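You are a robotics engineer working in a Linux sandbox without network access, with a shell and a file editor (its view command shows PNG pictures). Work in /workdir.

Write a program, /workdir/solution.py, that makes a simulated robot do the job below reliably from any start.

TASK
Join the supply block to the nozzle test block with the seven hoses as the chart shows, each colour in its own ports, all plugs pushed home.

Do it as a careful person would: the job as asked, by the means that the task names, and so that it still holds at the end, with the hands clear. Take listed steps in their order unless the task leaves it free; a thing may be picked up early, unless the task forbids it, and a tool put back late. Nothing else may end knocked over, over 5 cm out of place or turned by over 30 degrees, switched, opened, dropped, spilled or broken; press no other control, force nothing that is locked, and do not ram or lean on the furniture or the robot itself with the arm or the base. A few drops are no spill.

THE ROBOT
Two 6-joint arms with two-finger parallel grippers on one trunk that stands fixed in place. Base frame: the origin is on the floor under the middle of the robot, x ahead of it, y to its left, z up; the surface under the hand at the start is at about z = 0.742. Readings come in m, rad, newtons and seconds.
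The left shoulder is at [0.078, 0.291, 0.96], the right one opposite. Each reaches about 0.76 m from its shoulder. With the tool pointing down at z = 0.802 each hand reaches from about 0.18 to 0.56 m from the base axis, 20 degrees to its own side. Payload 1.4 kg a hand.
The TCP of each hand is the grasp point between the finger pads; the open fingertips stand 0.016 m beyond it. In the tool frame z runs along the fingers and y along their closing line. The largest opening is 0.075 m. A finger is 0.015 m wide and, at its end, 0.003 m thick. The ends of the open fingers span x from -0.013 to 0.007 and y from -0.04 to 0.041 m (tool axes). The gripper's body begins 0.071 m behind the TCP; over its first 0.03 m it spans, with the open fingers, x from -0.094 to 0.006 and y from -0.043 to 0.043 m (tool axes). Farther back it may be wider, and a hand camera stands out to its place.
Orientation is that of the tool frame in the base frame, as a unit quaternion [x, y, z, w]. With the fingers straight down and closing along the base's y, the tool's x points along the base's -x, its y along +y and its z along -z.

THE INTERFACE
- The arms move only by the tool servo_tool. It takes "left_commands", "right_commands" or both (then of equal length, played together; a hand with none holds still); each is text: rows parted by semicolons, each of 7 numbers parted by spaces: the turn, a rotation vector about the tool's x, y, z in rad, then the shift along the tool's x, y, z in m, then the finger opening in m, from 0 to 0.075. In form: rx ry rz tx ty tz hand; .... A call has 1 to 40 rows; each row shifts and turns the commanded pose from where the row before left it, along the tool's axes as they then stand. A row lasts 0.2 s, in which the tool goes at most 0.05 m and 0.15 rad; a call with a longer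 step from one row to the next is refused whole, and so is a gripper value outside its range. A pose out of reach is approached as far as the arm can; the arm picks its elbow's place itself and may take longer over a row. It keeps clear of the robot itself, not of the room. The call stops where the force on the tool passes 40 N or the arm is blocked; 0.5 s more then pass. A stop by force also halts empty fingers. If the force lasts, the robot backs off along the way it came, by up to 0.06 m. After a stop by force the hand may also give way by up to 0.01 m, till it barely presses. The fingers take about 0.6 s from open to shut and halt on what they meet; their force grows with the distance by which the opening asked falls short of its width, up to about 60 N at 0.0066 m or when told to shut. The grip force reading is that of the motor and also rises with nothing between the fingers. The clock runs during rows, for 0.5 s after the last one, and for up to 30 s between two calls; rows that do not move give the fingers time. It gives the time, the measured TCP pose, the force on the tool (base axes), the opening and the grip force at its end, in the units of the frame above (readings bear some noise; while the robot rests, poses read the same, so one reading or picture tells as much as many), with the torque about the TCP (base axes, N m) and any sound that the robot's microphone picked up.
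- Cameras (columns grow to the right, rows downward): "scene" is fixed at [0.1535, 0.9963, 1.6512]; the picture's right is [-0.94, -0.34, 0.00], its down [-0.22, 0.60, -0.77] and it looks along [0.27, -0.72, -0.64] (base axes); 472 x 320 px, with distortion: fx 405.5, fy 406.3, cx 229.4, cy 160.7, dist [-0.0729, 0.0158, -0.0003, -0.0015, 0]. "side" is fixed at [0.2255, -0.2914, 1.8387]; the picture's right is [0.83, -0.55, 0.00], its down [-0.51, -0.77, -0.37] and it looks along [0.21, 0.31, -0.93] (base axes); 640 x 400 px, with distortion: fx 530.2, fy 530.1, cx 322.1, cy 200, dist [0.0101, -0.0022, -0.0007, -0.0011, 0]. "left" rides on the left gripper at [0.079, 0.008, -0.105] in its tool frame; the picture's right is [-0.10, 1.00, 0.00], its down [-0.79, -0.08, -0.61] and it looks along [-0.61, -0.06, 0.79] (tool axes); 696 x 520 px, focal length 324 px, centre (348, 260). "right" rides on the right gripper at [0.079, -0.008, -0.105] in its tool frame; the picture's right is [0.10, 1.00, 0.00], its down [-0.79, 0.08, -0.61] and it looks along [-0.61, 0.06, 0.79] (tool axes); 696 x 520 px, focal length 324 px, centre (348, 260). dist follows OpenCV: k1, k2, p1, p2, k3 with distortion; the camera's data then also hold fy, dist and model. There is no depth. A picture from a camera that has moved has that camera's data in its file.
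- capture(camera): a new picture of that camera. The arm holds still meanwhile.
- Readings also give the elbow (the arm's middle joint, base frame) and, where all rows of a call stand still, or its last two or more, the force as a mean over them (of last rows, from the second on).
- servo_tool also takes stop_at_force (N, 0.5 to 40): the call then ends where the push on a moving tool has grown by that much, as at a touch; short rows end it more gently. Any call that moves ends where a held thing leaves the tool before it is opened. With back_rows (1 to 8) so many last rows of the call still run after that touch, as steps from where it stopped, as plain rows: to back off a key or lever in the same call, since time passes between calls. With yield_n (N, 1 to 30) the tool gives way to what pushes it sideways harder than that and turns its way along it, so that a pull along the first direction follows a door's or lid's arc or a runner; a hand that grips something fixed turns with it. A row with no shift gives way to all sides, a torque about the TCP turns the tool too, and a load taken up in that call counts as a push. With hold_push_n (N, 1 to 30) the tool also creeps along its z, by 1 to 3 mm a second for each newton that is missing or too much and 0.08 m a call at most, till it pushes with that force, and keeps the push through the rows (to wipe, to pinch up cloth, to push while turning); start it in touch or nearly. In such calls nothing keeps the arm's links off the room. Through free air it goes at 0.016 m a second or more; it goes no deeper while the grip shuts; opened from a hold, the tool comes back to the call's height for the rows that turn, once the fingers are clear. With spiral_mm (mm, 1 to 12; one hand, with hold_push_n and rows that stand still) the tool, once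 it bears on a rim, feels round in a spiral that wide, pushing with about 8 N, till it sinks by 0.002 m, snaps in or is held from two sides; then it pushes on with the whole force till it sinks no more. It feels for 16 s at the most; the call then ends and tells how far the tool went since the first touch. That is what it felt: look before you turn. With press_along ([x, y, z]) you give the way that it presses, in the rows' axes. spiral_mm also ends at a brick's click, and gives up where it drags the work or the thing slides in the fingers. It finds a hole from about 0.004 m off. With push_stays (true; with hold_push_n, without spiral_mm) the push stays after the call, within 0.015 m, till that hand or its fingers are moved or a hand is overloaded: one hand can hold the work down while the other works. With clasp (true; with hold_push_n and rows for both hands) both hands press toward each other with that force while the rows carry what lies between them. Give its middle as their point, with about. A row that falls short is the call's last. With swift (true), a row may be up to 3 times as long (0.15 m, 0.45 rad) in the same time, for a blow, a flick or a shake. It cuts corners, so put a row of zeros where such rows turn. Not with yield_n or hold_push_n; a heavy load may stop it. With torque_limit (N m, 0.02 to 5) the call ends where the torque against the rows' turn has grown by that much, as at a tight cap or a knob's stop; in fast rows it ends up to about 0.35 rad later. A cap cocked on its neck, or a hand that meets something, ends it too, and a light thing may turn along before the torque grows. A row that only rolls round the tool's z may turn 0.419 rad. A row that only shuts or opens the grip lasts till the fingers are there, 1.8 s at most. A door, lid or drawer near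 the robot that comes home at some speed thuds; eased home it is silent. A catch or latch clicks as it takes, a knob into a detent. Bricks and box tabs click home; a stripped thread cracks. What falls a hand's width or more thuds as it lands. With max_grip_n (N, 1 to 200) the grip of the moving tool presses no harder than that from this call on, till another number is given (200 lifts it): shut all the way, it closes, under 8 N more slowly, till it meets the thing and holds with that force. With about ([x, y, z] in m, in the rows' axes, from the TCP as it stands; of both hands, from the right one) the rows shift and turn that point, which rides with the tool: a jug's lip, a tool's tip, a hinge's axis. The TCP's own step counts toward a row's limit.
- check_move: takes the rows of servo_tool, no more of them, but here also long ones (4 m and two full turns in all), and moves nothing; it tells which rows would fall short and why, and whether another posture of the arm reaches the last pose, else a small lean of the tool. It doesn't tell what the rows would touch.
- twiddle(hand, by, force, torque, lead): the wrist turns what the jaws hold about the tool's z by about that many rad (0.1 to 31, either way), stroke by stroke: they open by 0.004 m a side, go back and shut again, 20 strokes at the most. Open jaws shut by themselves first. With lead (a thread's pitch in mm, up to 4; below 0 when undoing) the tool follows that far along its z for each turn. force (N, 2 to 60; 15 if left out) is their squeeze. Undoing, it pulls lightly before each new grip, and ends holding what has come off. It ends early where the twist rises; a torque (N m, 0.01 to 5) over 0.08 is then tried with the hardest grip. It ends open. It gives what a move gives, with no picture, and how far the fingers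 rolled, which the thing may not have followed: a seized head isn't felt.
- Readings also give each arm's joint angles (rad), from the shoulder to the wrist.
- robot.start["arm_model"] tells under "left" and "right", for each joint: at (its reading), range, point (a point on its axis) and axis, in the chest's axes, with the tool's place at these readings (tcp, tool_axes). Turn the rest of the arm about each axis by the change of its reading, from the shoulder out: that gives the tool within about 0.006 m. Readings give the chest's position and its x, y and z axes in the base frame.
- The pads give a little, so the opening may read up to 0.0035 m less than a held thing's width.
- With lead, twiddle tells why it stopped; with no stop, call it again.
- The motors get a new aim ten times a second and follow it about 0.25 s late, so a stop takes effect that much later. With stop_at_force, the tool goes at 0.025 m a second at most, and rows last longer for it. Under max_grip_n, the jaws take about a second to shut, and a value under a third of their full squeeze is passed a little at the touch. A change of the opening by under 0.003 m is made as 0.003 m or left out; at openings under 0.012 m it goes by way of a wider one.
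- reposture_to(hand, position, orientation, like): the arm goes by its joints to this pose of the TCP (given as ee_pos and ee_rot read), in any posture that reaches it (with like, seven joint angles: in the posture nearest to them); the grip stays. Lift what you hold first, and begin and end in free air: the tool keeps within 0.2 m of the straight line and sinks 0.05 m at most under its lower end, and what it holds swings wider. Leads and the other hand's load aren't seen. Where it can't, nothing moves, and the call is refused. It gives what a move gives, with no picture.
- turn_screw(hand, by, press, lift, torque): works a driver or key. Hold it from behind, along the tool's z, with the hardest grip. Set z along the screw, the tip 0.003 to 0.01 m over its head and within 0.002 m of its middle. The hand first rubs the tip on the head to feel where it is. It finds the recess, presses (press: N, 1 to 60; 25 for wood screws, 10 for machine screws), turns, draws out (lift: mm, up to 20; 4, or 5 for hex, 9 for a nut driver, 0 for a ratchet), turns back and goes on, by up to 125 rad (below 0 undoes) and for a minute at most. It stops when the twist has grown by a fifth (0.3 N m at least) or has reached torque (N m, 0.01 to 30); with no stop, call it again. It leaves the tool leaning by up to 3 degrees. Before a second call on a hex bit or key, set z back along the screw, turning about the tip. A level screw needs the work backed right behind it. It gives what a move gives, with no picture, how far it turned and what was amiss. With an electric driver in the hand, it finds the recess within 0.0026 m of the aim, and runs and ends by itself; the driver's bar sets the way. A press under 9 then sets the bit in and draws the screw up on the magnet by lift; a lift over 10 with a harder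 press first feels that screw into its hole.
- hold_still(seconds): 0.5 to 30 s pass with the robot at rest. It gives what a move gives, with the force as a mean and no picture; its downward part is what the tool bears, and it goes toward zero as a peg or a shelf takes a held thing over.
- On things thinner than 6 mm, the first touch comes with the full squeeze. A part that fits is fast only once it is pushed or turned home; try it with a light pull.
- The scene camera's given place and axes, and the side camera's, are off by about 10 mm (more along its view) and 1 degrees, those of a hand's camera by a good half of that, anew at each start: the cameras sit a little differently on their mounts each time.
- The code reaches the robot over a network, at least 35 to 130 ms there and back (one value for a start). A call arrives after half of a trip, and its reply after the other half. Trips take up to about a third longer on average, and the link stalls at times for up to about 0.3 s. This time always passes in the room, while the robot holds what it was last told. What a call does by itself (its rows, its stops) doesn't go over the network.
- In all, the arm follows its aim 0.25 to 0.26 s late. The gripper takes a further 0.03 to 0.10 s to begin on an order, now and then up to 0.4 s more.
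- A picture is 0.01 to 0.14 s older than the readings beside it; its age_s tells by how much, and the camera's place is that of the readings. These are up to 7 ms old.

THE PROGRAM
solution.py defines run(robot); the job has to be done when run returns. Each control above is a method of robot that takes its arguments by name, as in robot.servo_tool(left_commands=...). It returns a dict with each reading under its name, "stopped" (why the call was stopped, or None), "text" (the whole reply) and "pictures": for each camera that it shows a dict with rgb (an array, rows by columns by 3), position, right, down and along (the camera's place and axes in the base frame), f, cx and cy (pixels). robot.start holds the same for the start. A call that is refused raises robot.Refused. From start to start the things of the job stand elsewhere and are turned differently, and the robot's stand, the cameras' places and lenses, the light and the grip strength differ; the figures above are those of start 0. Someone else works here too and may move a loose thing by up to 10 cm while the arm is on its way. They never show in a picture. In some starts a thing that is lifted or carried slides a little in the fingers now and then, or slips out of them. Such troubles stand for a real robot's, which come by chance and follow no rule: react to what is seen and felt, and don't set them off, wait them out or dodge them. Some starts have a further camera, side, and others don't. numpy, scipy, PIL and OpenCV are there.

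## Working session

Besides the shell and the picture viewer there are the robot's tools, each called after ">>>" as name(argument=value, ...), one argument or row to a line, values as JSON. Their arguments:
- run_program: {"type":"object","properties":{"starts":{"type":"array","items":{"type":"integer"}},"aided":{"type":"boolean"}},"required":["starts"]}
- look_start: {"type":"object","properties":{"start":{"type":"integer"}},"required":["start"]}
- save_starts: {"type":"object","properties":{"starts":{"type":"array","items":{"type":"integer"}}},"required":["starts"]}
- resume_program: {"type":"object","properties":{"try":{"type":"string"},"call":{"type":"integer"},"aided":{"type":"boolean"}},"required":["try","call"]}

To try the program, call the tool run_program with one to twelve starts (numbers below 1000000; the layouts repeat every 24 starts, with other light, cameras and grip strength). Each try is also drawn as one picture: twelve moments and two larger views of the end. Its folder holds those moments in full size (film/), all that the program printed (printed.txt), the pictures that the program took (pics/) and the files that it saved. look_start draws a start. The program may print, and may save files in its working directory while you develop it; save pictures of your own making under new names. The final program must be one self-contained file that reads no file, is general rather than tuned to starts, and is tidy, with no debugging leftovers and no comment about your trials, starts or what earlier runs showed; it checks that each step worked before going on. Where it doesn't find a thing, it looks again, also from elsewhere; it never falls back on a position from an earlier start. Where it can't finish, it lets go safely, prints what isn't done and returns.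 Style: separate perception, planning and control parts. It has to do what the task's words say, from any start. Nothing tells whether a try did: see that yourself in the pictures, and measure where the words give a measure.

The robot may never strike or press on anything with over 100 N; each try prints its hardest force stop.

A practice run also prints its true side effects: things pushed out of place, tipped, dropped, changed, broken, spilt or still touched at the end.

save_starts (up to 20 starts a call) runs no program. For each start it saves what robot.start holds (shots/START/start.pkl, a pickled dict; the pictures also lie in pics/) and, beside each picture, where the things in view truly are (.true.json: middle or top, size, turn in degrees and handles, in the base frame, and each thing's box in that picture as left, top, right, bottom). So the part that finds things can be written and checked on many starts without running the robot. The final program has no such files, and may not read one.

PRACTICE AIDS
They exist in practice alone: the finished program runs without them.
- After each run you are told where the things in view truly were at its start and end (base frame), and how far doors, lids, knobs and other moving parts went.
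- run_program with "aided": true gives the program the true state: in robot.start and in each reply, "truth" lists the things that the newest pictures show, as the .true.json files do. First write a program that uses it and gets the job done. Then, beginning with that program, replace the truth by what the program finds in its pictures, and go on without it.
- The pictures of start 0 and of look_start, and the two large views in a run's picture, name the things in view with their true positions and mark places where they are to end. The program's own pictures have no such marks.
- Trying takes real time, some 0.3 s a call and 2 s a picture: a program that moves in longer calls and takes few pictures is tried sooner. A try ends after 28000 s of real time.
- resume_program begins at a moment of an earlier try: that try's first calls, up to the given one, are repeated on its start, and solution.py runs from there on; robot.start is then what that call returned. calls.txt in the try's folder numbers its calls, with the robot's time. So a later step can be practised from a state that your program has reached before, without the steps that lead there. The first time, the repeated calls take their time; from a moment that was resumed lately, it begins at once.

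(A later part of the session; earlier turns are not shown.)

```bash
cd /workdir; ls; wc -l src/*.py; cat src/f_job.py
```

```text
build.py
dev
ed.py
mont.py
pics
runs
shots
solution.py
src
start0
v
  194 src/a_model.py
  305 src/b_ports.py
  258 src/c_plugs.py
  317 src/d_plan.py
  114 src/e_control.py
  460 src/f_job.py
 1648 total
class Job:
    """The steps of the job, each checked before the next."""

    REST = {hand: frame(attitude(0.0, 10.0), [0.32, 0.38 * SIDE[hand], 1.0]) for hand in HANDS}
    # Heading, tilt, distance, and how far beyond the middle of the ports to look.
    SURVEY = [(-80, 48, 0.26, 0.02), (-45, 38, 0.40, 0.0), (0, 35, 0.22, 0.0), (-30, 25, 0.2, 0.06),
              (-60, 10, 0.2, -0.02), (-10, -20, 0.22, -0.03), (10, 0, 0.27, -0.05)]
    STROKE = [10, 14, 18, 22, 26, 29, 31, 33, 28, 23, 18, 13, 8, 4]  # N, row by row
    # Where to look for hoses, from the middle of the ports, with heading and tilt.
    SEARCH = [(-0.08, 0.24, -70, 10), (-0.11, 0.2, 0, -10), (0.12, 0.22, -50, 15), (0.0, 0.0, -60, 5),
              (-0.11, 0.33, 0, -10), (-0.16, 0.03, -30, -5)]

    def __init__(self, robot):
        self.arms = Arms(robot)
        self.calibration = self.planner = None
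        self.grips = {}  # for each hand that holds a plug, that plug in the tool frame
        self.spoilt = set()  # the hands that have to take their plug anew
        self.seated = {}  # for each port index, the colour of the plug that is home in it
        self.tried = {colour: [] for colour in CHART}  # the grasps tried on each hose

    # ---- looking and moving ----

    def look(self, hand):
        picture = self.calibration.picture(hand, self.arms.capture(hand), self.arms.joints(hand), self.arms.width(hand))
        keep(picture, self)  # dev
        return picture

    def pose(self, hand):
        return self.calibration.tool(hand, self.arms.joints(hand))

    def held_plug(self, hand):
        return self.grips[hand].moved(self.pose(hand))

    def travel(self, poses, settle=(), pace=0.6):
        goals = {hand: self.calibration.joints(hand, pose) for hand, pose in poses.items()}
        if min(joint_room(goal) for goal in goals.values()) < -0.02:
            raise Setback("a pose is out of reach")
        self.arms.glide(self.planner.ways(self.arms.aim, goals, self.arms.opening), pace, settle)
        if not all(self.holds_plug(hand) for hand in self.grips):
            raise Setback("a plug slipped from the fingers")

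    def straight(self, hand, pose, steps):
        """Joint angles for a short way to the pose, ahead of it by the joints' friction."""
        start, goal = self.arms.aim[hand], self.calibration.joints(hand, pose)
        lead = STICTION * np.tanh((goal - start) / STICTION)
        return np.linspace(start, goal, steps + 1)[1:] + lead

    def holds_plug(self, hand):
        return self.arms.opening[hand] == 0 and 0.0105 < self.arms.width(hand) < 0.0148

    def draw_back(self, hand, offset):
        """Moves the hand straight into free air, and lets it settle there."""
        shares = np.linspace(0, 1, 6)[:, None]
        path = inverse(hand, shifted(forward(hand, self.arms.aim[hand]), shares * offset))
        self.arms.glide({hand: np.vstack([self.arms.aim[hand], self.arms.aim[hand], path[joint_room(path) > 0]])}, 0.3, [hand])
        self.arms.trust_readings(hand)

    # ---- the survey ----

    def sweep_to(self, poses):
        self.arms.glide({hand: np.linspace(self.arms.aim[hand], inverse(hand, pose), 25)
                         for hand, pose in poses.items()}, 0.7)
        self.arms.wait(0.5)

    def first_sight(self, hand):
        """Looks across the table till a whole row of ports is in the picture."""
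        places = [(x, y) for x in (0.42, 0.54, 0.3) for y in (0.0, -0.1, 0.1, -0.2, 0.2)]
        if self.calibration:
            places.insert(0, self.calibration.rows[HANDS.index(hand), :2])
        for place in places:
            self.sweep_to({hand: view_pose(hand, np.append(place, BLOCK_TOP), -80, 20, 0.33)})
            q = self.arms.joints(hand)
            picture = Picture(hand, self.arms.capture(hand), q, forward(hand, q) @ CAMERA_MOUNT[hand], None, [])
            keep(picture, self)  # dev
            row, side = find_row(picture)
            if side:
                self.calibration = self.calibration or Calibration(row, side)
                self.calibration.add(picture, 7 * HANDS.index(side) + np.arange(7), picture.project(row))
                return picture
        raise Setback("the ports were not found")

    def survey(self):
        """Finds the ports and calibrates each arm by views of them from many sides."""
        self.sweep_to(self.REST)
        for hand in HANDS:
            pictures, calibration = [self.first_sight(hand)], self.calibration
            for heading, tilt, distance, beyond in self.SURVEY:
                calibration.solve()
                target = calibration.ports.mean(axis=0) + [beyond, 0.02 * SIDE[hand], 0.0]
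                self.sweep_to({hand: view_pose(hand, target, heading, tilt, distance)})
                pictures.append(self.look(hand))
                index, uv = sight_ports(pictures[-1], calibration.ports, 30)
                if len(index) >= 4:
                    calibration.add(pictures[-1], index, uv)
            calibration.fingertips[hand] = find_fingertips(pictures)
            calibration.solve()
            for picture in pictures:
                picture.camera = calibration.camera(hand, picture.joints)
            calibration.grey[hand] = find_grey(pictures, calibration.ports)
            note(hand, [(len(m), *m.mean(0).round(1).tolist()) for m in calibration.misfits(hand)])  # dev
            self.sweep_to({hand: self.REST[hand]})
        self.planner = Planner(self.calibration, self.seated)
        note("bench", self.planner.bench[:2, 3])  # dev

    # ---- taking up a hose ----

    def look_from(self, poses):
        """Pictures from these poses, with the fingers wide open and an idle hand at rest."""
        self.arms.opening.update(left=WIDE_OPEN, right=WIDE_OPEN)
        self.travel({**self.REST, **poses})
        self.arms.wait(0.5)
        return [self.look(hand) for hand in poses]

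    def order(self):
        """The colours in the order of work; a hose between the blocks can't wait till others arch over it."""
        bench, floor = self.planner.bench, self.planner.floor()
        picture, = self.look_from({"left": self.planner.overlook("left", bench[:3, 3] + TABLE_Z * UP, -70, 0, 0.31)})
        floor = floor[abs(apply(np.linalg.inv(bench), floor)[:, 1]) < 0.08]
        return sorted(CHART, key=lambda colour: not lying_plugs(picture, colour, floor))

    def sightings(self, colour):
        """Looks the table and the blocks over; for each view, the loose plugs of that colour."""
        first = "left" if CHART[colour]["left"].startswith("P") else "right"
        views = list(product((first, OTHER[first]), self.SEARCH))
        views.insert(1 if self.tried[colour] else len(self.SEARCH), (None, None))
        for hand, view in views:
            if hand:
                x, y, heading, tilt = view
                target = apply(self.planner.bench, [x, SIDE[hand] * y, TABLE_Z])
                pictures = self.look_from({hand: self.planner.overlook(hand, target, heading, tilt, 0.31)})
                plugs = lying_plugs(pictures[0], colour, self.planner.floor())
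            else:
                target = apply(self.planner.bench, [-0.04, 0.0, BLOCK_TOP])
                pictures = self.look_from({hand: self.planner.overlook(hand, target, -70, 20, 0.34) for hand in HANDS})
                plugs = fallen_plugs(pictures, colour)
            for plug in plugs: seen("lying" if hand else "fallen", colour, plug, pictures, plug.centre.round(3))  # dev
            yield plugs

    def find_hose(self, colour):
        """The best grasp on a plug of that colour; the longer the search, the poorer it may be."""
        best = None
        for number, plugs in enumerate(self.sightings(colour)):
            for hand, plug in product(HANDS, plugs):
                grasp = self.planner.grasp_lying(hand, plug, self.tried[colour])
                if not best or grasp.cost < best.cost:
                    best = grasp
            if best: note("best cost %.2f" % best.cost, best.hand)  # dev
            if best and best.cost < 2.0 + number:
                return best
        raise Setback("the hose was not found within reach")

    def pick_up(self, colour):
        grasp = self.find_hose(colour)
        hand = grasp.hand
        self.tried[colour].append(grasp)
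        self.arms.opening[hand] = 0.044
        self.travel({**self.REST, hand: shifted(grasp.pose, 0.055 * grasp.back)}, [hand])
        self.arms.trust_readings(hand)
        picture = self.look(hand)
        sure = UP if abs(grasp.plug.axis[2]) < 0.5 else grasp.back
        axes = np.vstack([square_to(sure), sure]).T
        plugs = plugs_near(picture, colour, Belief(grasp.plug, [0.008, 0.008, 0.002], [0.3, 0.3, 0.06], axes))
        if plugs: seen("close", colour, plugs[0], [picture])  # dev
        if not plugs or plugs[0].score < 0.42 or not is_painted(picture, colour, plugs[0]):
            raise Setback("the plug is no longer where it was seen")
        grasp = self.tried[colour][-1] = self.planner.grasp_lying(hand, plugs[0], self.tried[colour][:-1])
        self.arms.opening[hand] = grasp.opening
        self.travel({hand: shifted(grasp.pose, 0.024 * grasp.back)}, [hand])
        self.arms.must_play({hand: self.straight(hand, shifted(grasp.pose, -0.003 * grasp.back - 0.002 * UP), 5)})
        grip = grasp.plug.moved(np.linalg.inv(self.pose(hand)))
        note("pick", hand, "angle %.0f open %.3f cost %.2f" % (grip_angle(grip), grasp.opening, grasp.cost), (grip.centre * 1000).round(1), "roll %.2f" % grasp.pose[2, 1])  # dev
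        self.arms.grip(hand, 0.0)
        self.note_grip(hand, colour, grip)
        self.arms.must_play({hand: self.straight(hand, shifted(grasp.pose, 0.05 * grasp.back), 4)})
        self.travel({hand: self.planner.hoist(hand, grasp.plug)}, pace=0.5)

    def note_grip(self, hand, colour, grip):
        """Checks by their opening and by eye that the shut fingers hold the plug, and notes how."""
        picture, pose = self.look(hand), self.pose(hand)
        grip = Plug(grip.centre * [1, 0, 1], unit(grip.axis * [1, 0, 1]))
        belief = Belief(grip.moved(pose), [0.003, 0.001, 0.003], 0.02, pose[:3, :3])
        plug = max(plugs_near(picture, colour, belief) + [fit_plug([picture], colour, belief.plug, belief)],
                   key=lambda plug: plug.score)
        g = plug.moved(np.linalg.inv(pose)); seen("held", colour, plug, [picture], "w %.4f angle %.0f" % (self.arms.width(hand), grip_angle(grip)), (g.centre * 1000).round(1), belief=belief)  # dev
        if not self.holds_plug(hand) or self.arms.width(hand) < 0.0116 or plug.score < 0.18:
            raise Setback("the fingers did not close on the plug")
        self.grips[hand] = Plug(apply(np.linalg.inv(pose), plug.centre), grip.axis)
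        self.spoilt.discard(hand)

    # ---- passing the hose between the hands ----

    def offer(self, hand):
        """The pose in which a hand offers its hose to the other, and how the free plug then hangs."""
        pose = self.planner.presentation(hand, self.grips[hand])
        return pose, Plug(dangle(pose, self.grips[hand]), -UP)

    def leave_hanging(self, hand):
        """Lets go of a plug just where it will hang from the other hand."""
        offer, plug = self.offer(OTHER[hand])
        pose = self.planner.grasp_hanging(hand, plug, offer, grip_angle(self.grips[hand]))
        self.travel({OTHER[hand]: offer, hand: pose}, pace=0.5)
        del self.grips[hand]
        self.arms.grip(hand, WIDE_OPEN)
        self.draw_back(hand, -0.06 * unit(pose[:3, 2] * [1, 1, 0]))

    def find_hanging(self, hand, colour):
        """Finds the plug that hangs from the other hand, in two views that agree."""
        offer, expected = self.offer(OTHER[hand])
        self.arms.opening[hand] = WIDE_OPEN
        pictures = []
        for heading, lean in ((-35, 0.3), (-85, 0.4), (-20, 0.8)):
            self.travel({OTHER[hand]: offer, hand: view_pose(hand, expected.centre, heading, 60, 0.25)}, pace=0.45)
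            self.arms.wait(2.0)
            pictures = [self.look(hand), pictures[0] if pictures else self.look(OTHER[hand])]
            belief = Belief(expected, 0.04, lean)
            plug = locate_plug(pictures, colour, belief, 0.004)
            seen("hanging", colour, plug, pictures, "off", ((plug.centre - expected.centre) * 1000).round(1), plug.axis.round(2), [int(p.shows(plug.centre)) for p in pictures], belief=belief)  # dev
            if plug.score > 0.3 and pictures[1].shows(plug.centre):
                return plug
        raise Setback("the hanging plug was not found")

    def take_hanging(self, hand, colour):
        """Takes the plug that hangs from the other hand, or takes it anew."""
        if hand in self.grips:
            self.leave_hanging(hand)
        plug = self.find_hanging(hand, colour)
        # A hose that hangs straight passes nearer to the gripper's body than one that arches away.
        angle = GRIP_ANGLE + (0 if self.held_plug(OTHER[hand]).axis[2] < -0.2 else 3)
        for step in range(6):
            self.travel({hand: self.planner.grasp_hanging(hand, plug, self.pose(OTHER[hand]), angle)}, [hand], 0.5)
            self.arms.trust_readings(hand)
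            picture, pose = self.look(hand), self.pose(hand)
            plugs = plugs_near(picture, colour, Belief(plug, 0.012, [0.03, 0.1, 0.03], pose[:3, :3]))
            if not plugs or plugs[0].score < 0.3:
                raise Setback("the hanging plug was lost from sight")
            plug = plugs[0]
            grip = plug.moved(np.linalg.inv(pose))
            short = (grip.centre - GRIP_POINT) @ np.cross(grip.axis, [0, 1, 0])
            seen("near", colour, plug, [picture], "angle %.0f short %.1f" % (angle, short * 1000), ((grip.centre - GRIP_POINT) * 1000).round(1), plug.axis.round(2))  # dev
            if short < 0.002 and np.linalg.norm(grip.centre - GRIP_POINT) < 0.01:
                self.arms.must_play({hand: self.straight(hand, shifted(pose, plug.centre - apply(pose, GRIP_POINT)), 2)})
                self.arms.grip(hand, 0.0)
                if self.arms.width(hand) < 0.02:
                    self.note_grip(hand, colour, Plug(GRIP_POINT, grip.axis))
                    return
                # The roots of the fingers have met the hose.
                note("roots", self.arms.width(hand))  # dev
                self.arms.grip(hand, WIDE_OPEN)
                angle += 4
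            elif short > (0.002 if step else 0.006):
                # A plug that keeps ahead of the fingers is pushed by the gripper's body on its hose.
                angle += min(1 + 400 * short, 5)
        raise Setback("the hanging plug kept moving away")

    def well_held(self, hand):
        """Whether the hand can plug in without taking its plug anew."""
        grip = self.grips.get(hand)
        return (grip is not None and hand not in self.spoilt and -7 < grip_angle(grip) - GRIP_ANGLE < 11
                and (grip.centre - GRIP_POINT) @ grip.axis > -0.0045)

    # ---- plugging in ----

    def past_own_plug(self, picture):
        """The picture, with the plug in its own hand marked as blocking the view."""
        if picture.hand in self.grips:
            picture.hide(apply(np.linalg.inv(self.calibration.mount(picture.hand)), self.grips[picture.hand].corners))
        return picture

    def measure(self, hand, colour, port, spread):
        """Finds the held plug in both cameras' pictures, relative to the ports."""
        pictures = [self.look(hand), self.past_own_plug(self.look(OTHER[hand]))]
        marks = [anchor(picture, self.calibration.ports, self.seated, port) for picture in pictures]
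        pose = pictures[0].camera @ np.linalg.inv(self.calibration.mount(hand))
        fingers = [pictures[1].local(apply(pose, solid)) for solid in gripper_solids(self.arms.width(hand))[:2]]
        pictures[1].hide(min(fingers, key=lambda corners: np.linalg.norm(corners[0])))
        held = self.grips[hand].moved(pose)
        belief = Belief(held, [spread, 0.001, spread], [0.05, 0.015, 0.05], pose[:3, :3])
        plug = locate_plug(pictures, colour, belief, 0.0007)
        slid = locate_plug(pictures, colour, Belief(held, [0.004, 0.001, 0.004], [0.3, 0.015, 0.3], pose[:3, :3]), 0.0007)
        if slid.score > plug.score + 0.04:
            plug = slid
        grip = plug.moved(np.linalg.inv(pose))
        seen("port", colour, plug, pictures, "marks", marks, "tip", ((plug.tip - port) * 1000).round(1), "lean", np.degrees(plug.axis[:2]).round(1), "grip %.1f" % grip_angle(grip), (grip.centre * 1000).round(1), belief=belief, port=port)  # dev
        if plug.score < 0.15:
            raise Setback("the held plug was not seen")
        self.grips[hand] = grip
        return plug

    def pressing(self, hand, q, forces):
        """Joint angles to command so that the plug, resting at q, presses down with these forces."""
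        return q - np.outer(forces, levers(hand, q, self.grips[hand].tip) / STIFFNESS)

    def take_places(self, hand, colour):
        """Brings the plug over its port, and the other hand to where it can watch."""
        other, port = OTHER[hand], self.calibration.port(hand, colour)
        heading = self.planner.plugging_heading(hand, self.grips[hand], port)
        pose = upright_pose(self.grips[hand], heading, port + HOVER * UP)
        blank = self.calibration.picture(other, np.zeros((*PICTURE_SIZE[::-1], 3)), self.arms.joints(other), self.arms.width(other))
        watch = self.planner.watch_pose(other, port, pose, other in self.grips, self.past_own_plug(blank))
        note("plug in", hand, "heading", heading)  # dev
        self.travel({hand: shifted(pose, 0.004 * UP), other: watch}, [hand], 0.5)
        self.arms.trust_readings(hand)
        return heading

    def plug_in(self, hand, colour):
        """Sets the pin down till it is seen in the hole, and pushes till it snaps."""
        port, heading = self.calibration.port(hand, colour), self.take_places(hand, colour)
        aimed = self.measure(hand, colour, port, 0.003).moved(np.linalg.inv(self.pose(hand)))
        nudge, snaps = np.zeros(3), self.arms.sounds["snap"]
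        # What to try after a vain push: with the pin in the hole other leans, else other places.
        leans, shifts = [0, 0, 4, -4], [0, 0.0022, -0.0022, 0.0044]
        for attempt in range(12):
            if not (self.well_held(hand) and leans and shifts):
                break
            note("nudge", (nudge * 1000).round(1), "aim %.1f" % grip_angle(aimed), leans[0], shifts[0])  # dev
            axis = turn(1, np.radians(leans[0])) @ aimed.axis
            shift = shifts[0] * turn(2, np.radians(heading))[:, 0]
            pose = upright_pose(Plug(aimed.tip - TIP_REACH * axis, axis), heading, port + nudge + shift)
            self.travel({hand: shifted(pose, HOVER * UP)}, [hand], 0.3)
            descent = self.straight(hand, shifted(pose, -0.002 * UP), 4)
            resting = descent[-1]
            self.arms.must_play({hand: np.vstack([descent, self.pressing(hand, resting, [2, 4, 6])])})
            plug = self.measure(hand, colour, port, 0.0015)
            miss, sunk = (port + shift - plug.tip) * [1, 1, 0], port[2] - plug.tip[2] > 0.0013
            if np.linalg.norm(miss) < (0.003 + abs(shifts[0]) if sunk else 0.0011):
                self.arms.play({hand: self.pressing(hand, resting, self.STROKE)})
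                note("stroke", self.arms.force(hand), truth(colour, plug))  # dev
                (leans if sunk else shifts).pop(0)
                # With the pin in the hole, the barrel's place tells how the plug leans.
                plug.axis, miss = unit(plug.axis + miss / (2 * TIP_REACH)), miss / 2
            if self.arms.sounds["snap"] > snaps:
                self.seated[port_index(hand, colour)] = colour
                self.let_go(hand, pose)
                return
            self.arms.must_play({hand: np.vstack([resting, self.calibration.joints(hand, shifted(pose, HOVER * UP))])})
            nudge += np.clip((0.6 if attempt else 0.8) * miss, -0.006, 0.006)
            axis = unit(0.3 * aimed.axis + 0.7 * plug.axis @ pose[:3, :3])
            aimed = Plug(aimed.tip - TIP_REACH * axis, axis)
        self.spoilt.add(hand)
        raise Setback("the plug did not snap in")

    def let_go(self, hand, pose):
        """Opens the fingers round a seated plug and draws them back."""
        self.arms.play({hand: [self.calibration.joints(hand, shifted(pose, -0.009 * UP))]})
        del self.grips[hand]
        self.arms.grip(hand, 0.03)
        self.draw_back(hand, 0.025 * UP - 0.035 * unit(pose[:3, 2] * [1, 1, 0]))

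    def unplug(self, hand, colour):
        """Pulls a seated plug out again, to get at the other end of its hose."""
        index, port = port_index(hand, colour), self.calibration.port(hand, colour)
        grip, plug = Plug(GRIP_POINT, turn(1, np.radians(GRIP_ANGLE)) @ UP), seated_plug(port)
        others = Planner(self.calibration, {k: c for k, c in self.seated.items() if k != index})
        pose = upright_pose(grip, others.plugging_heading(hand, grip, port), plug.tip)
        self.arms.opening[hand] = 0.03
        self.travel({hand: shifted(pose, 0.015 * UP - 0.03 * unit(pose[:3, 2] * [1, 1, 0]))}, [hand])
        self.arms.trust_readings(hand)
        found = find_seated(self.look(hand), colour, port, 0.004)
        if found.score > 0.3:
            pose = shifted(pose, found.centre - plug.centre)
        self.arms.must_play({hand: self.straight(hand, pose, 6)})
        self.arms.grip(hand, 0.0)
        self.note_grip(hand, colour, grip)
        del self.seated[index]
        self.draw_back(hand, 0.07 * UP)
        note("unplugged", self.held_plug(hand).centre - plug.centre, self.arms.width(hand))  # dev
        if OTHER[hand] not in self.grips:
            self.travel({hand: self.planner.hoist(hand, plug)}, pace=0.4)

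    # ---- the whole job ----

    def open_ends(self, colour):
        return [hand for hand in HANDS if port_index(hand, colour) not in self.seated]

    def connect(self, colour):
        """Does whatever that hose still needs."""
        ends = self.open_ends(colour)
        if len(ends) == 1 and not self.well_held(ends[0]):
            self.travel({ends[0]: shifted(self.pose(ends[0]), 0.01 * UP) if ends[0] in self.grips else self.REST[ends[0]]})
            self.unplug(OTHER[ends[0]], colour)
        if not self.grips:
            self.pick_up(colour)
        for _ in range(4):
            lacking = [hand for hand in self.open_ends(colour) if not self.well_held(hand)]
            if lacking:
                self.take_hanging(min(lacking, key=self.grips.__contains__), colour)
        snapshot(self, "held " + colour)  # dev
        for hand in self.open_ends(colour):
            self.plug_in(hand, colour)

    def recover(self):
        """After a setback: lets go of all but a firmly held plug, and brings the hands into free air."""
        for hand in HANDS:
            if not self.holds_plug(hand):
                self.grips.pop(hand, None)
            if hand not in self.grips and not self.arms.opening[hand]:
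                self.arms.grip(hand, 0.03)
            with suppress(Setback):
                self.draw_back(hand, np.array([0.0, 0.01 * SIDE[hand], 0.03]) * (self.pose(hand)[2, 3] < 0.95))

    def put_down(self, colour):
        """Lays a held hose beside the blocks; with one end plugged in, lays the other by its port."""
        if len(self.grips) == 2:
            self.leave_hanging(OTHER[self.tried[colour][-1].hand])
        for hand in list(self.grips):
            if len(self.open_ends(colour)) == 2:
                plug = self.planner.resting_place(hand)
                self.travel({**self.REST, hand: self.planner.hoist(hand, plug)}, pace=0.4)
                self.travel({hand: frame(attitude(0.0, 10.0), plug.centre - 0.14 * plug.axis + 0.22 * UP)}, pace=0.3)
                self.travel({hand: frame(attitude(0.0, 0.0), plug.centre + 0.03 * UP)}, pace=0.3)
            else:
                beside = self.calibration.port(hand, colour) + [0.0, 0.025 * SIDE[hand], 0.03]
                self.travel({hand: frame(attitude(-87.0 * SIDE[hand], GRIP_ANGLE), beside)}, pace=0.3)
            del self.grips[hand]
            self.arms.grip(hand, 0.04)
            self.draw_back(hand, np.array([0.0, 0.03 * SIDE[hand], 0.06]))
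            note("put down")  # dev

    def attend(self, colour):
        """Tries a few times to connect a hose, and lays it down if it resists."""
        for step in 4 * [self.connect] + 3 * [self.put_down]:
            if self.open_ends(colour):
                try:
                    step(colour)
                except Setback as setback:
                    note("SETBACK", setback)  # dev
                    snapshot(self, "setback")  # dev
                    print(f"The {colour} hose: {setback}.")
                    self.recover()

    def inspect(self):
        """Looks at each block, and drops from the record the plugs that are not seen home in it."""
        for hand in HANDS:
            unseen = [colour for colour in CHART if hand not in self.open_ends(colour)]
            for heading in (-85, -60, -105):
                if unseen:
                    middle = np.mean([self.calibration.port(hand, colour) for colour in unseen], axis=0)
                    self.arms.opening[hand] = WIDE_OPEN
                    self.travel({**self.REST, hand: self.planner.overlook(hand, middle + 0.02 * UP, heading, 35, 0.22)})
                    self.arms.wait(0.5)
                    picture = self.look(hand)
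                    for colour in list(unseen):
                        plug = find_seated(picture, colour, self.calibration.port(hand, colour), 0.003)
                        seen("seated", colour, plug, [picture], ((plug.centre - self.calibration.port(hand, colour)) * 1000).round(1), is_painted(picture, colour, plug))  # dev

    def work(self):
        for colour in ORDER(self):
            snapshot(self, "hose " + colour)  # dev
            for _ in range(2):
                self.attend(colour)
        snapshot(self, "inspect")  # dev
        self.inspect()
        self.travel(self.REST)


def run(robot):
    job = Job(robot)
    if not restore(job):  # dev
        job.survey()
    job.work()
```

```bash
cd /workdir; cat build.py; cat dev/wrap.py; cat dev/mock.py; cat dev/sm.py; cat dev/g2.py
```

```text
"""build.py 'extra code' [run label]  -> development solution.py"""
import sys,glob,pickle,base64
s=''.join(open(f).read() for f in sorted(glob.glob('/workdir/src/*.py')))+open('/workdir/dev/wrap.py').read()
s+='\nORDER=Job.order\n'+(sys.argv[1] if len(sys.argv)>1 else '')+'\n'
if len(sys.argv)>2:
    e=[e for e in pickle.load(open('/workdir/runs/%s/log.pkl'%sys.argv[2],'rb')) if e['kind']=='snap' and (e['label']==sys.argv[3] or str(e['n'])==sys.argv[3])][0]
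    s+='CALL0=%d\nSNAP=%r\n'%(e['n'],base64.b64encode(pickle.dumps(e['state']))); print('resume at',e['n'])
open('/workdir/solution.py','w').write(s); compile(s,'solution.py','exec')

# ---------------- development wrapper
import pickle as _pickle, contextlib as _ctx, time as _time, traceback as _tb, base64 as _b64, copy as _copy
np.set_printoptions(precision=4, suppress=True, linewidth=170)
LOG=[]; EV=[]
def note(*a): print('[%d t%.0f]'%(PROXY.n,PROXY.t),*a,flush=True)
def keep(p,job):
    p.n=sum(e['kind']=='capture' for e in LOG)-1
    LOG[-1].update(q=p.joints,hand=p.hand,opening=job.arms.width(p.hand),camera=p.camera,qo=job.arms.joints(OTHER[p.hand]),oo=job.arms.width(OTHER[p.hand]),seated=dict(job.seated))
def truth(colour,plug):
    tr=[t for t in (PROXY.truth or []) if t['name']==colour+' hose plug']
    if not tr: return ''
    t=min(tr,key=lambda t:np.linalg.norm(t['centre']-plug.centre))
    return 'T%s tilt %s d%s'%((np.array(t['centre'])*1000).round().astype(int),t.get('tilt',0),((plug.centre-t['centre'])*1000).round(1))
def _plain(x):
    if isinstance(x,(Plug,Belief)): return {k:_plain(v) for k,v in x.__dict__.items()}
    return x
def seen(kind,colour,plug,pictures,*a,**kw):
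    note(kind,colour,'%.2f'%plug.score,*a,truth(colour,plug))
    EV.append(dict(kind=kind,colour=colour,plug=_plain(plug),pics=[p.n for p in pictures],cams=[p.camera for p in pictures],n=PROXY.n,truth=PROXY.truth,**{k:_plain(v) for k,v in kw.items()}))
def snapshot(job,label):
    note('=====',label)
    st=dict(label=label,cal=dict(job.calibration.__dict__),aim=job.arms.aim,opening=job.arms.opening,grips={h:_plain(g) for h,g in job.grips.items()},rest={k:v for k,v in job.__dict__.items() if k not in('arms','calibration','planner','grips','tried')},tried={c:[(g.hand,_plain(g.plug)) for g in v] for c,v in job.tried.items()})
    LOG.append(dict(kind='snap',n=PROXY.n,label=label,state=_copy.deepcopy(st)))
def restore(job):
    if not globals().get('SNAP'): return False
    st=_pickle.loads(_b64.b64decode(SNAP))
    job.calibration=Calibration.__new__(Calibration); job.calibration.__dict__.update(st['cal'])
    job.arms.aim=st['aim']; job.arms.opening=st['opening']; job.grips={h:Plug(**g) for h,g in st['grips'].items()}; job.__dict__.update(st['rest'])
    job.planner=Planner(job.calibration,job.seated); job.tried={c:[Grasp(h,Plug(**p),None,None,0,0) for h,p in v] for c,v in st['tried'].items()}
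    if st.get('label')=='setback': job.recover()
    return True
class _Proxy:
    def __init__(s,robot): s.Refused=robot.Refused; s._r=robot; s.start=robot.start; s.n=globals().get('CALL0',0); s.t=robot.start['t']; s.t0=s.t; s.truth=robot.start.get('truth')
    def __getattr__(s,name):
        def call(**kw):
            if s.t-s.t0>globals().get('TMAX',1e9): raise SystemError('time limit')
            r=getattr(s._r,name)(**kw); s.n+=1; s.t=r.get('t',s.t); s.truth=r.get('truth',s.truth)
            e={k:v for k,v in r.items() if k not in('pictures','text')}
            LOG.append(dict(kind=name,n=s.n,kw=kw,r=e))
            x={k:v for k,v in e.items() if not k.startswith(('left','right','chest','stop')) and k not in('t','truth')}
            if name!='capture' and (x or r['stopped']): note('   !!',r['stopped'] or '',x)
            return r
        return call
_run=run
def run(robot):
    global PROXY
    PROXY=_Proxy(robot); LOG.append(dict(kind='start',n=0,r={k:v for k,v in robot.start.items() if k not in('pictures','text')}))
    t0=_time.time()
    with open('out.txt','w') as f, _ctx.redirect_stdout(f):
        try: _run(PROXY)
        except Exception: _tb.print_exc(file=f,limit=-3)
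        finally:
            print('END t%.0f real %.0f cpu %.0f calls %d'%(PROXY.t,_time.time()-t0,_time.process_time(),PROXY.n)); _pickle.dump(LOG,open('log.pkl','wb')); _pickle.dump(EV,open('ev.pkl','wb'))
"""mock.py starts fail_rate [v] : dry run of the control flow with ideal arms and faked perception"""
import sys,glob,pickle,json,re,time,numpy as np
G={}
for f in sorted(glob.glob('/workdir/src/*.py')): exec(compile(open(f).read(),f,'exec'),G)
globals().update({k:v for k,v in G.items() if not k.startswith('__')})
C=pickle.load(open('/workdir/dev/cal025.pkl','rb')); RATE=float(sys.argv[2]); V=len(sys.argv)>3
class Robot:
    class Refused(Exception): pass
    def __init__(s):
        s.pose={h:Job.REST[h].copy() for h in HANDS}; s.open={h:.075 for h in HANDS}; s.lost={h:False for h in HANDS}; s.t=0; s.start=s.r()
    def r(s,**kw):
        d=dict(t=s.t,stopped=None); d.update(kw)
        for h in HANDS:
            d[h+'_joint angles']=np.insert(inverse(h,s.pose[h]),2,0); d[h+'_ee_pos']=s.pose[h][:3,3]; d[h+'_ee_rot']=Rotation.from_matrix(s.pose[h][:3,:3]).as_quat()
            d[h+'_grip_width']=s.open[h] or (0 if s.lost[h] else .013); d[h+'_wrist_force']=[0,0,0]
        return d
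    def servo_tool(s,**kw):
        for k,t in kw.items():
            if not k.endswith('commands'): continue
            h=k.split('_')[0]; rows=np.array([r.split() for r in t.split(';')],float); assert len(rows)<=40
            for r in rows:
                assert np.linalg.norm(r[:3])<=.15 and np.linalg.norm(r[3:6])<=.05
                s.pose[h]=s.pose[h]@frame(rotation(r[:3]),r[3:6]); s.open[h]=r[6]
                if not joint_room(inverse(h,s.pose[h]))>-.03: note('LIMIT',h,inverse(h,s.pose[h]).round(2))
            s.lost[h]=(s.lost[h] or rng.random()<RATE/6) and not s.open[h]
        s.t+=.2*len(rows)+.6
        if rng.random()<RATE/10: return s.r(stopped='x')
        return s.r(**({'heard':'snap'} if sys._getframe(2).f_code.co_name in('plug_in','push_home') and len(rows)>=14 and rng.random()>4*RATE else {}))
    def hold_still(s,seconds): s.t+=seconds; return s.r()
    def capture(s,camera): return s.r(pictures={camera:{'rgb':np.zeros((520,696,3),np.uint8)}})
def note(*a):
    t=' '.join(map(str,a))
    if "out of reach" in t: import traceback; t+=" ".join("%s:%d"%(f.name,f.lineno) for f in traceback.extract_tb(sys.exc_info()[2])[1:]); t="LIMIT"+t[20:]
    m=re.search(r'(watch|best) cost ([\d.]+)',t)
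    if V or re.search('tight|gaps|LIMIT',t) or (m and float(m[2])>2): print('t%.0f'%robot.t,LAB[0],t[:120])
LAB=['']
ok=lambda:0.6*(rng.random()>RATE)
def lying(picture,colour,floor):
    y=dict(white=.30,yellow=.26,orange=.21,black=.16,blue=-.16,red=-.2,green=-.25)[colour]
    ps=[Plug(apply(job.planner.bench,[x,y,.747]),np.array([np.sign(x),0,0]),ok()) for x in(-.11,.19)]
    return [p for p in ps if picture.shows(p.centre)]
def locate(pictures,colour,belief,discord):
    p=Plug(belief.plug.centre.copy(),belief.plug.axis,ok())
    if p.tip[2]<BLOCK_TOP:
        ports=job.calibration.ports; p.centre[:2]=ports[np.linalg.norm(ports-p.tip,axis=1).argmin()][:2]-TIP_REACH*p.axis[:2]
    return p
G.update(note=note,seen=lambda*a,**k:0,keep=lambda*a:0,truth=lambda*a:'',snapshot=lambda j,l:LAB.__setitem__(0,l),ORDER=lambda j:list(CHART),
  lying_plugs=lying,fallen_plugs=lambda*a:[],is_painted=lambda*a:True,plugs_near=lambda p,c,b:[Plug(b.plug.centre,b.plug.axis,ok())],
  fit_plug=lambda p,c,g,*a:Plug(g.centre,g.axis,ok()),locate_plug=locate,anchor=lambda*a:5)
for k,s in enumerate(map(int,sys.argv[1].split(','))):
    rng=np.random.default_rng(s+100*k); robot=Robot(); job=Job(robot); t=time.time()
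    cal=job.calibration=Calibration.__new__(Calibration); cal.__dict__.update(C[s]); cal.grey={h:np.ones(3) for h in HANDS}
    job.planner=Planner(cal,job.seated); job.work(); print(s,job.planner.bench[:2,3].round(2),'seated',len(job.seated),'t%.0f'%robot.t,'cpu %.0f'%(time.time()-t))
"""sm.py pattern : one line per hose"""
import sys,glob,re
short={'no longer':'gone','did not close':'noclose','not found within':'nohose','hanging plug was not':'nohang','lost from':'lost','kept moving':'flees','not seen':'unseen','did not snap':'nosnap','slipped':'slip','out of reach':'reach','stopped':'STOP',"can't be":'unreach'}
for d in sorted(sum((glob.glob('/workdir/runs/'+p) for p in sys.argv[1].split(',')),[])):
    o=d.split('/')[-1]+':'
    for l in open(d+'/out.txt'):
        m=re.match(r'\[(\d+) t(\d+)\] (.*)',l)
        if not m:
            if l.startswith('END') or 'Error' in l or l.startswith('Not'): o+=' | '+l.strip()[:80]
            continue
        n,t,x=m.groups()
        if x.startswith('===== hose'): o+=' | %s@%s '%(x.split()[2],n)
        elif x.startswith('SETBACK'): o+=' <%s@%s> '%(next((v for k,v in short.items() if k in x),x[8:30]),n)
        elif x.startswith('pick'): o+='p'
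        elif x.startswith('hanging'): o+='h'
        elif x.startswith('plug in'): o+=x.split()[2][0].upper()
        elif x.startswith('nudge'): o+='.'
        elif x.startswith('stroke'): o+='!'
        elif x.startswith('unplugged'): o+='U'
        elif x.startswith('tight'): o+='~'
        elif '!!' in x:
            if 'pop' in x: o+=' POP@%s '%n
            if 'thud' in x: o+=' THUD@%s '%n
            if 'stopped' in x: o+='(b)' if 'blocked' in x else '(f)'
    print(o)
from ld import *
note=lambda*a:0
C=pickle.load(open('cal025.pkl','rb'))
for d in sorted(glob.glob('/workdir/runs/02[6-9]*')+glob.glob('/workdir/runs/03*')):
    try: sn=[e for e in pickle.load(open(d+'/log.pkl','rb')) if e['kind']=='snap']
    except Exception: continue
    if sn: C[int(d.split('start')[1])%24+24]=sn[0]['state']['cal']
pickle.dump(C,open('cal025.pkl','wb'))
for s in sorted(C):
    cal=Calibration.__new__(Calibration); cal.__dict__.update(C[s]); pl=Planner(cal,{})
    T=json.load(open('/workdir/shots/%d/pics/000_left.true.json'%(s%24))); T=T if isinstance(T,list) else T['things']
    o=[]
    for c in('yellow','white','black','orange','blue'):
        ends=np.array([t for t in T if t['name']==c+' hose'][0]['corners'][:2]); r=[]
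        for t in T:
            if t['name']==c+' hose plug':
                p=np.array(t['centre']); e=ends[np.linalg.norm(ends-p,axis=1).argmin()]
                for h in HANDS:
                    g=pl.grasp_lying(h,Plug(p,unit((p-e)*[1,1,0]))); r.append((g.cost,grip_angle(g.plug.moved(np.linalg.inv(g.pose)))))
        o.append('%s %.1f/%.0f'%(c[:3],*min(r)))
    print(s,*o)
```

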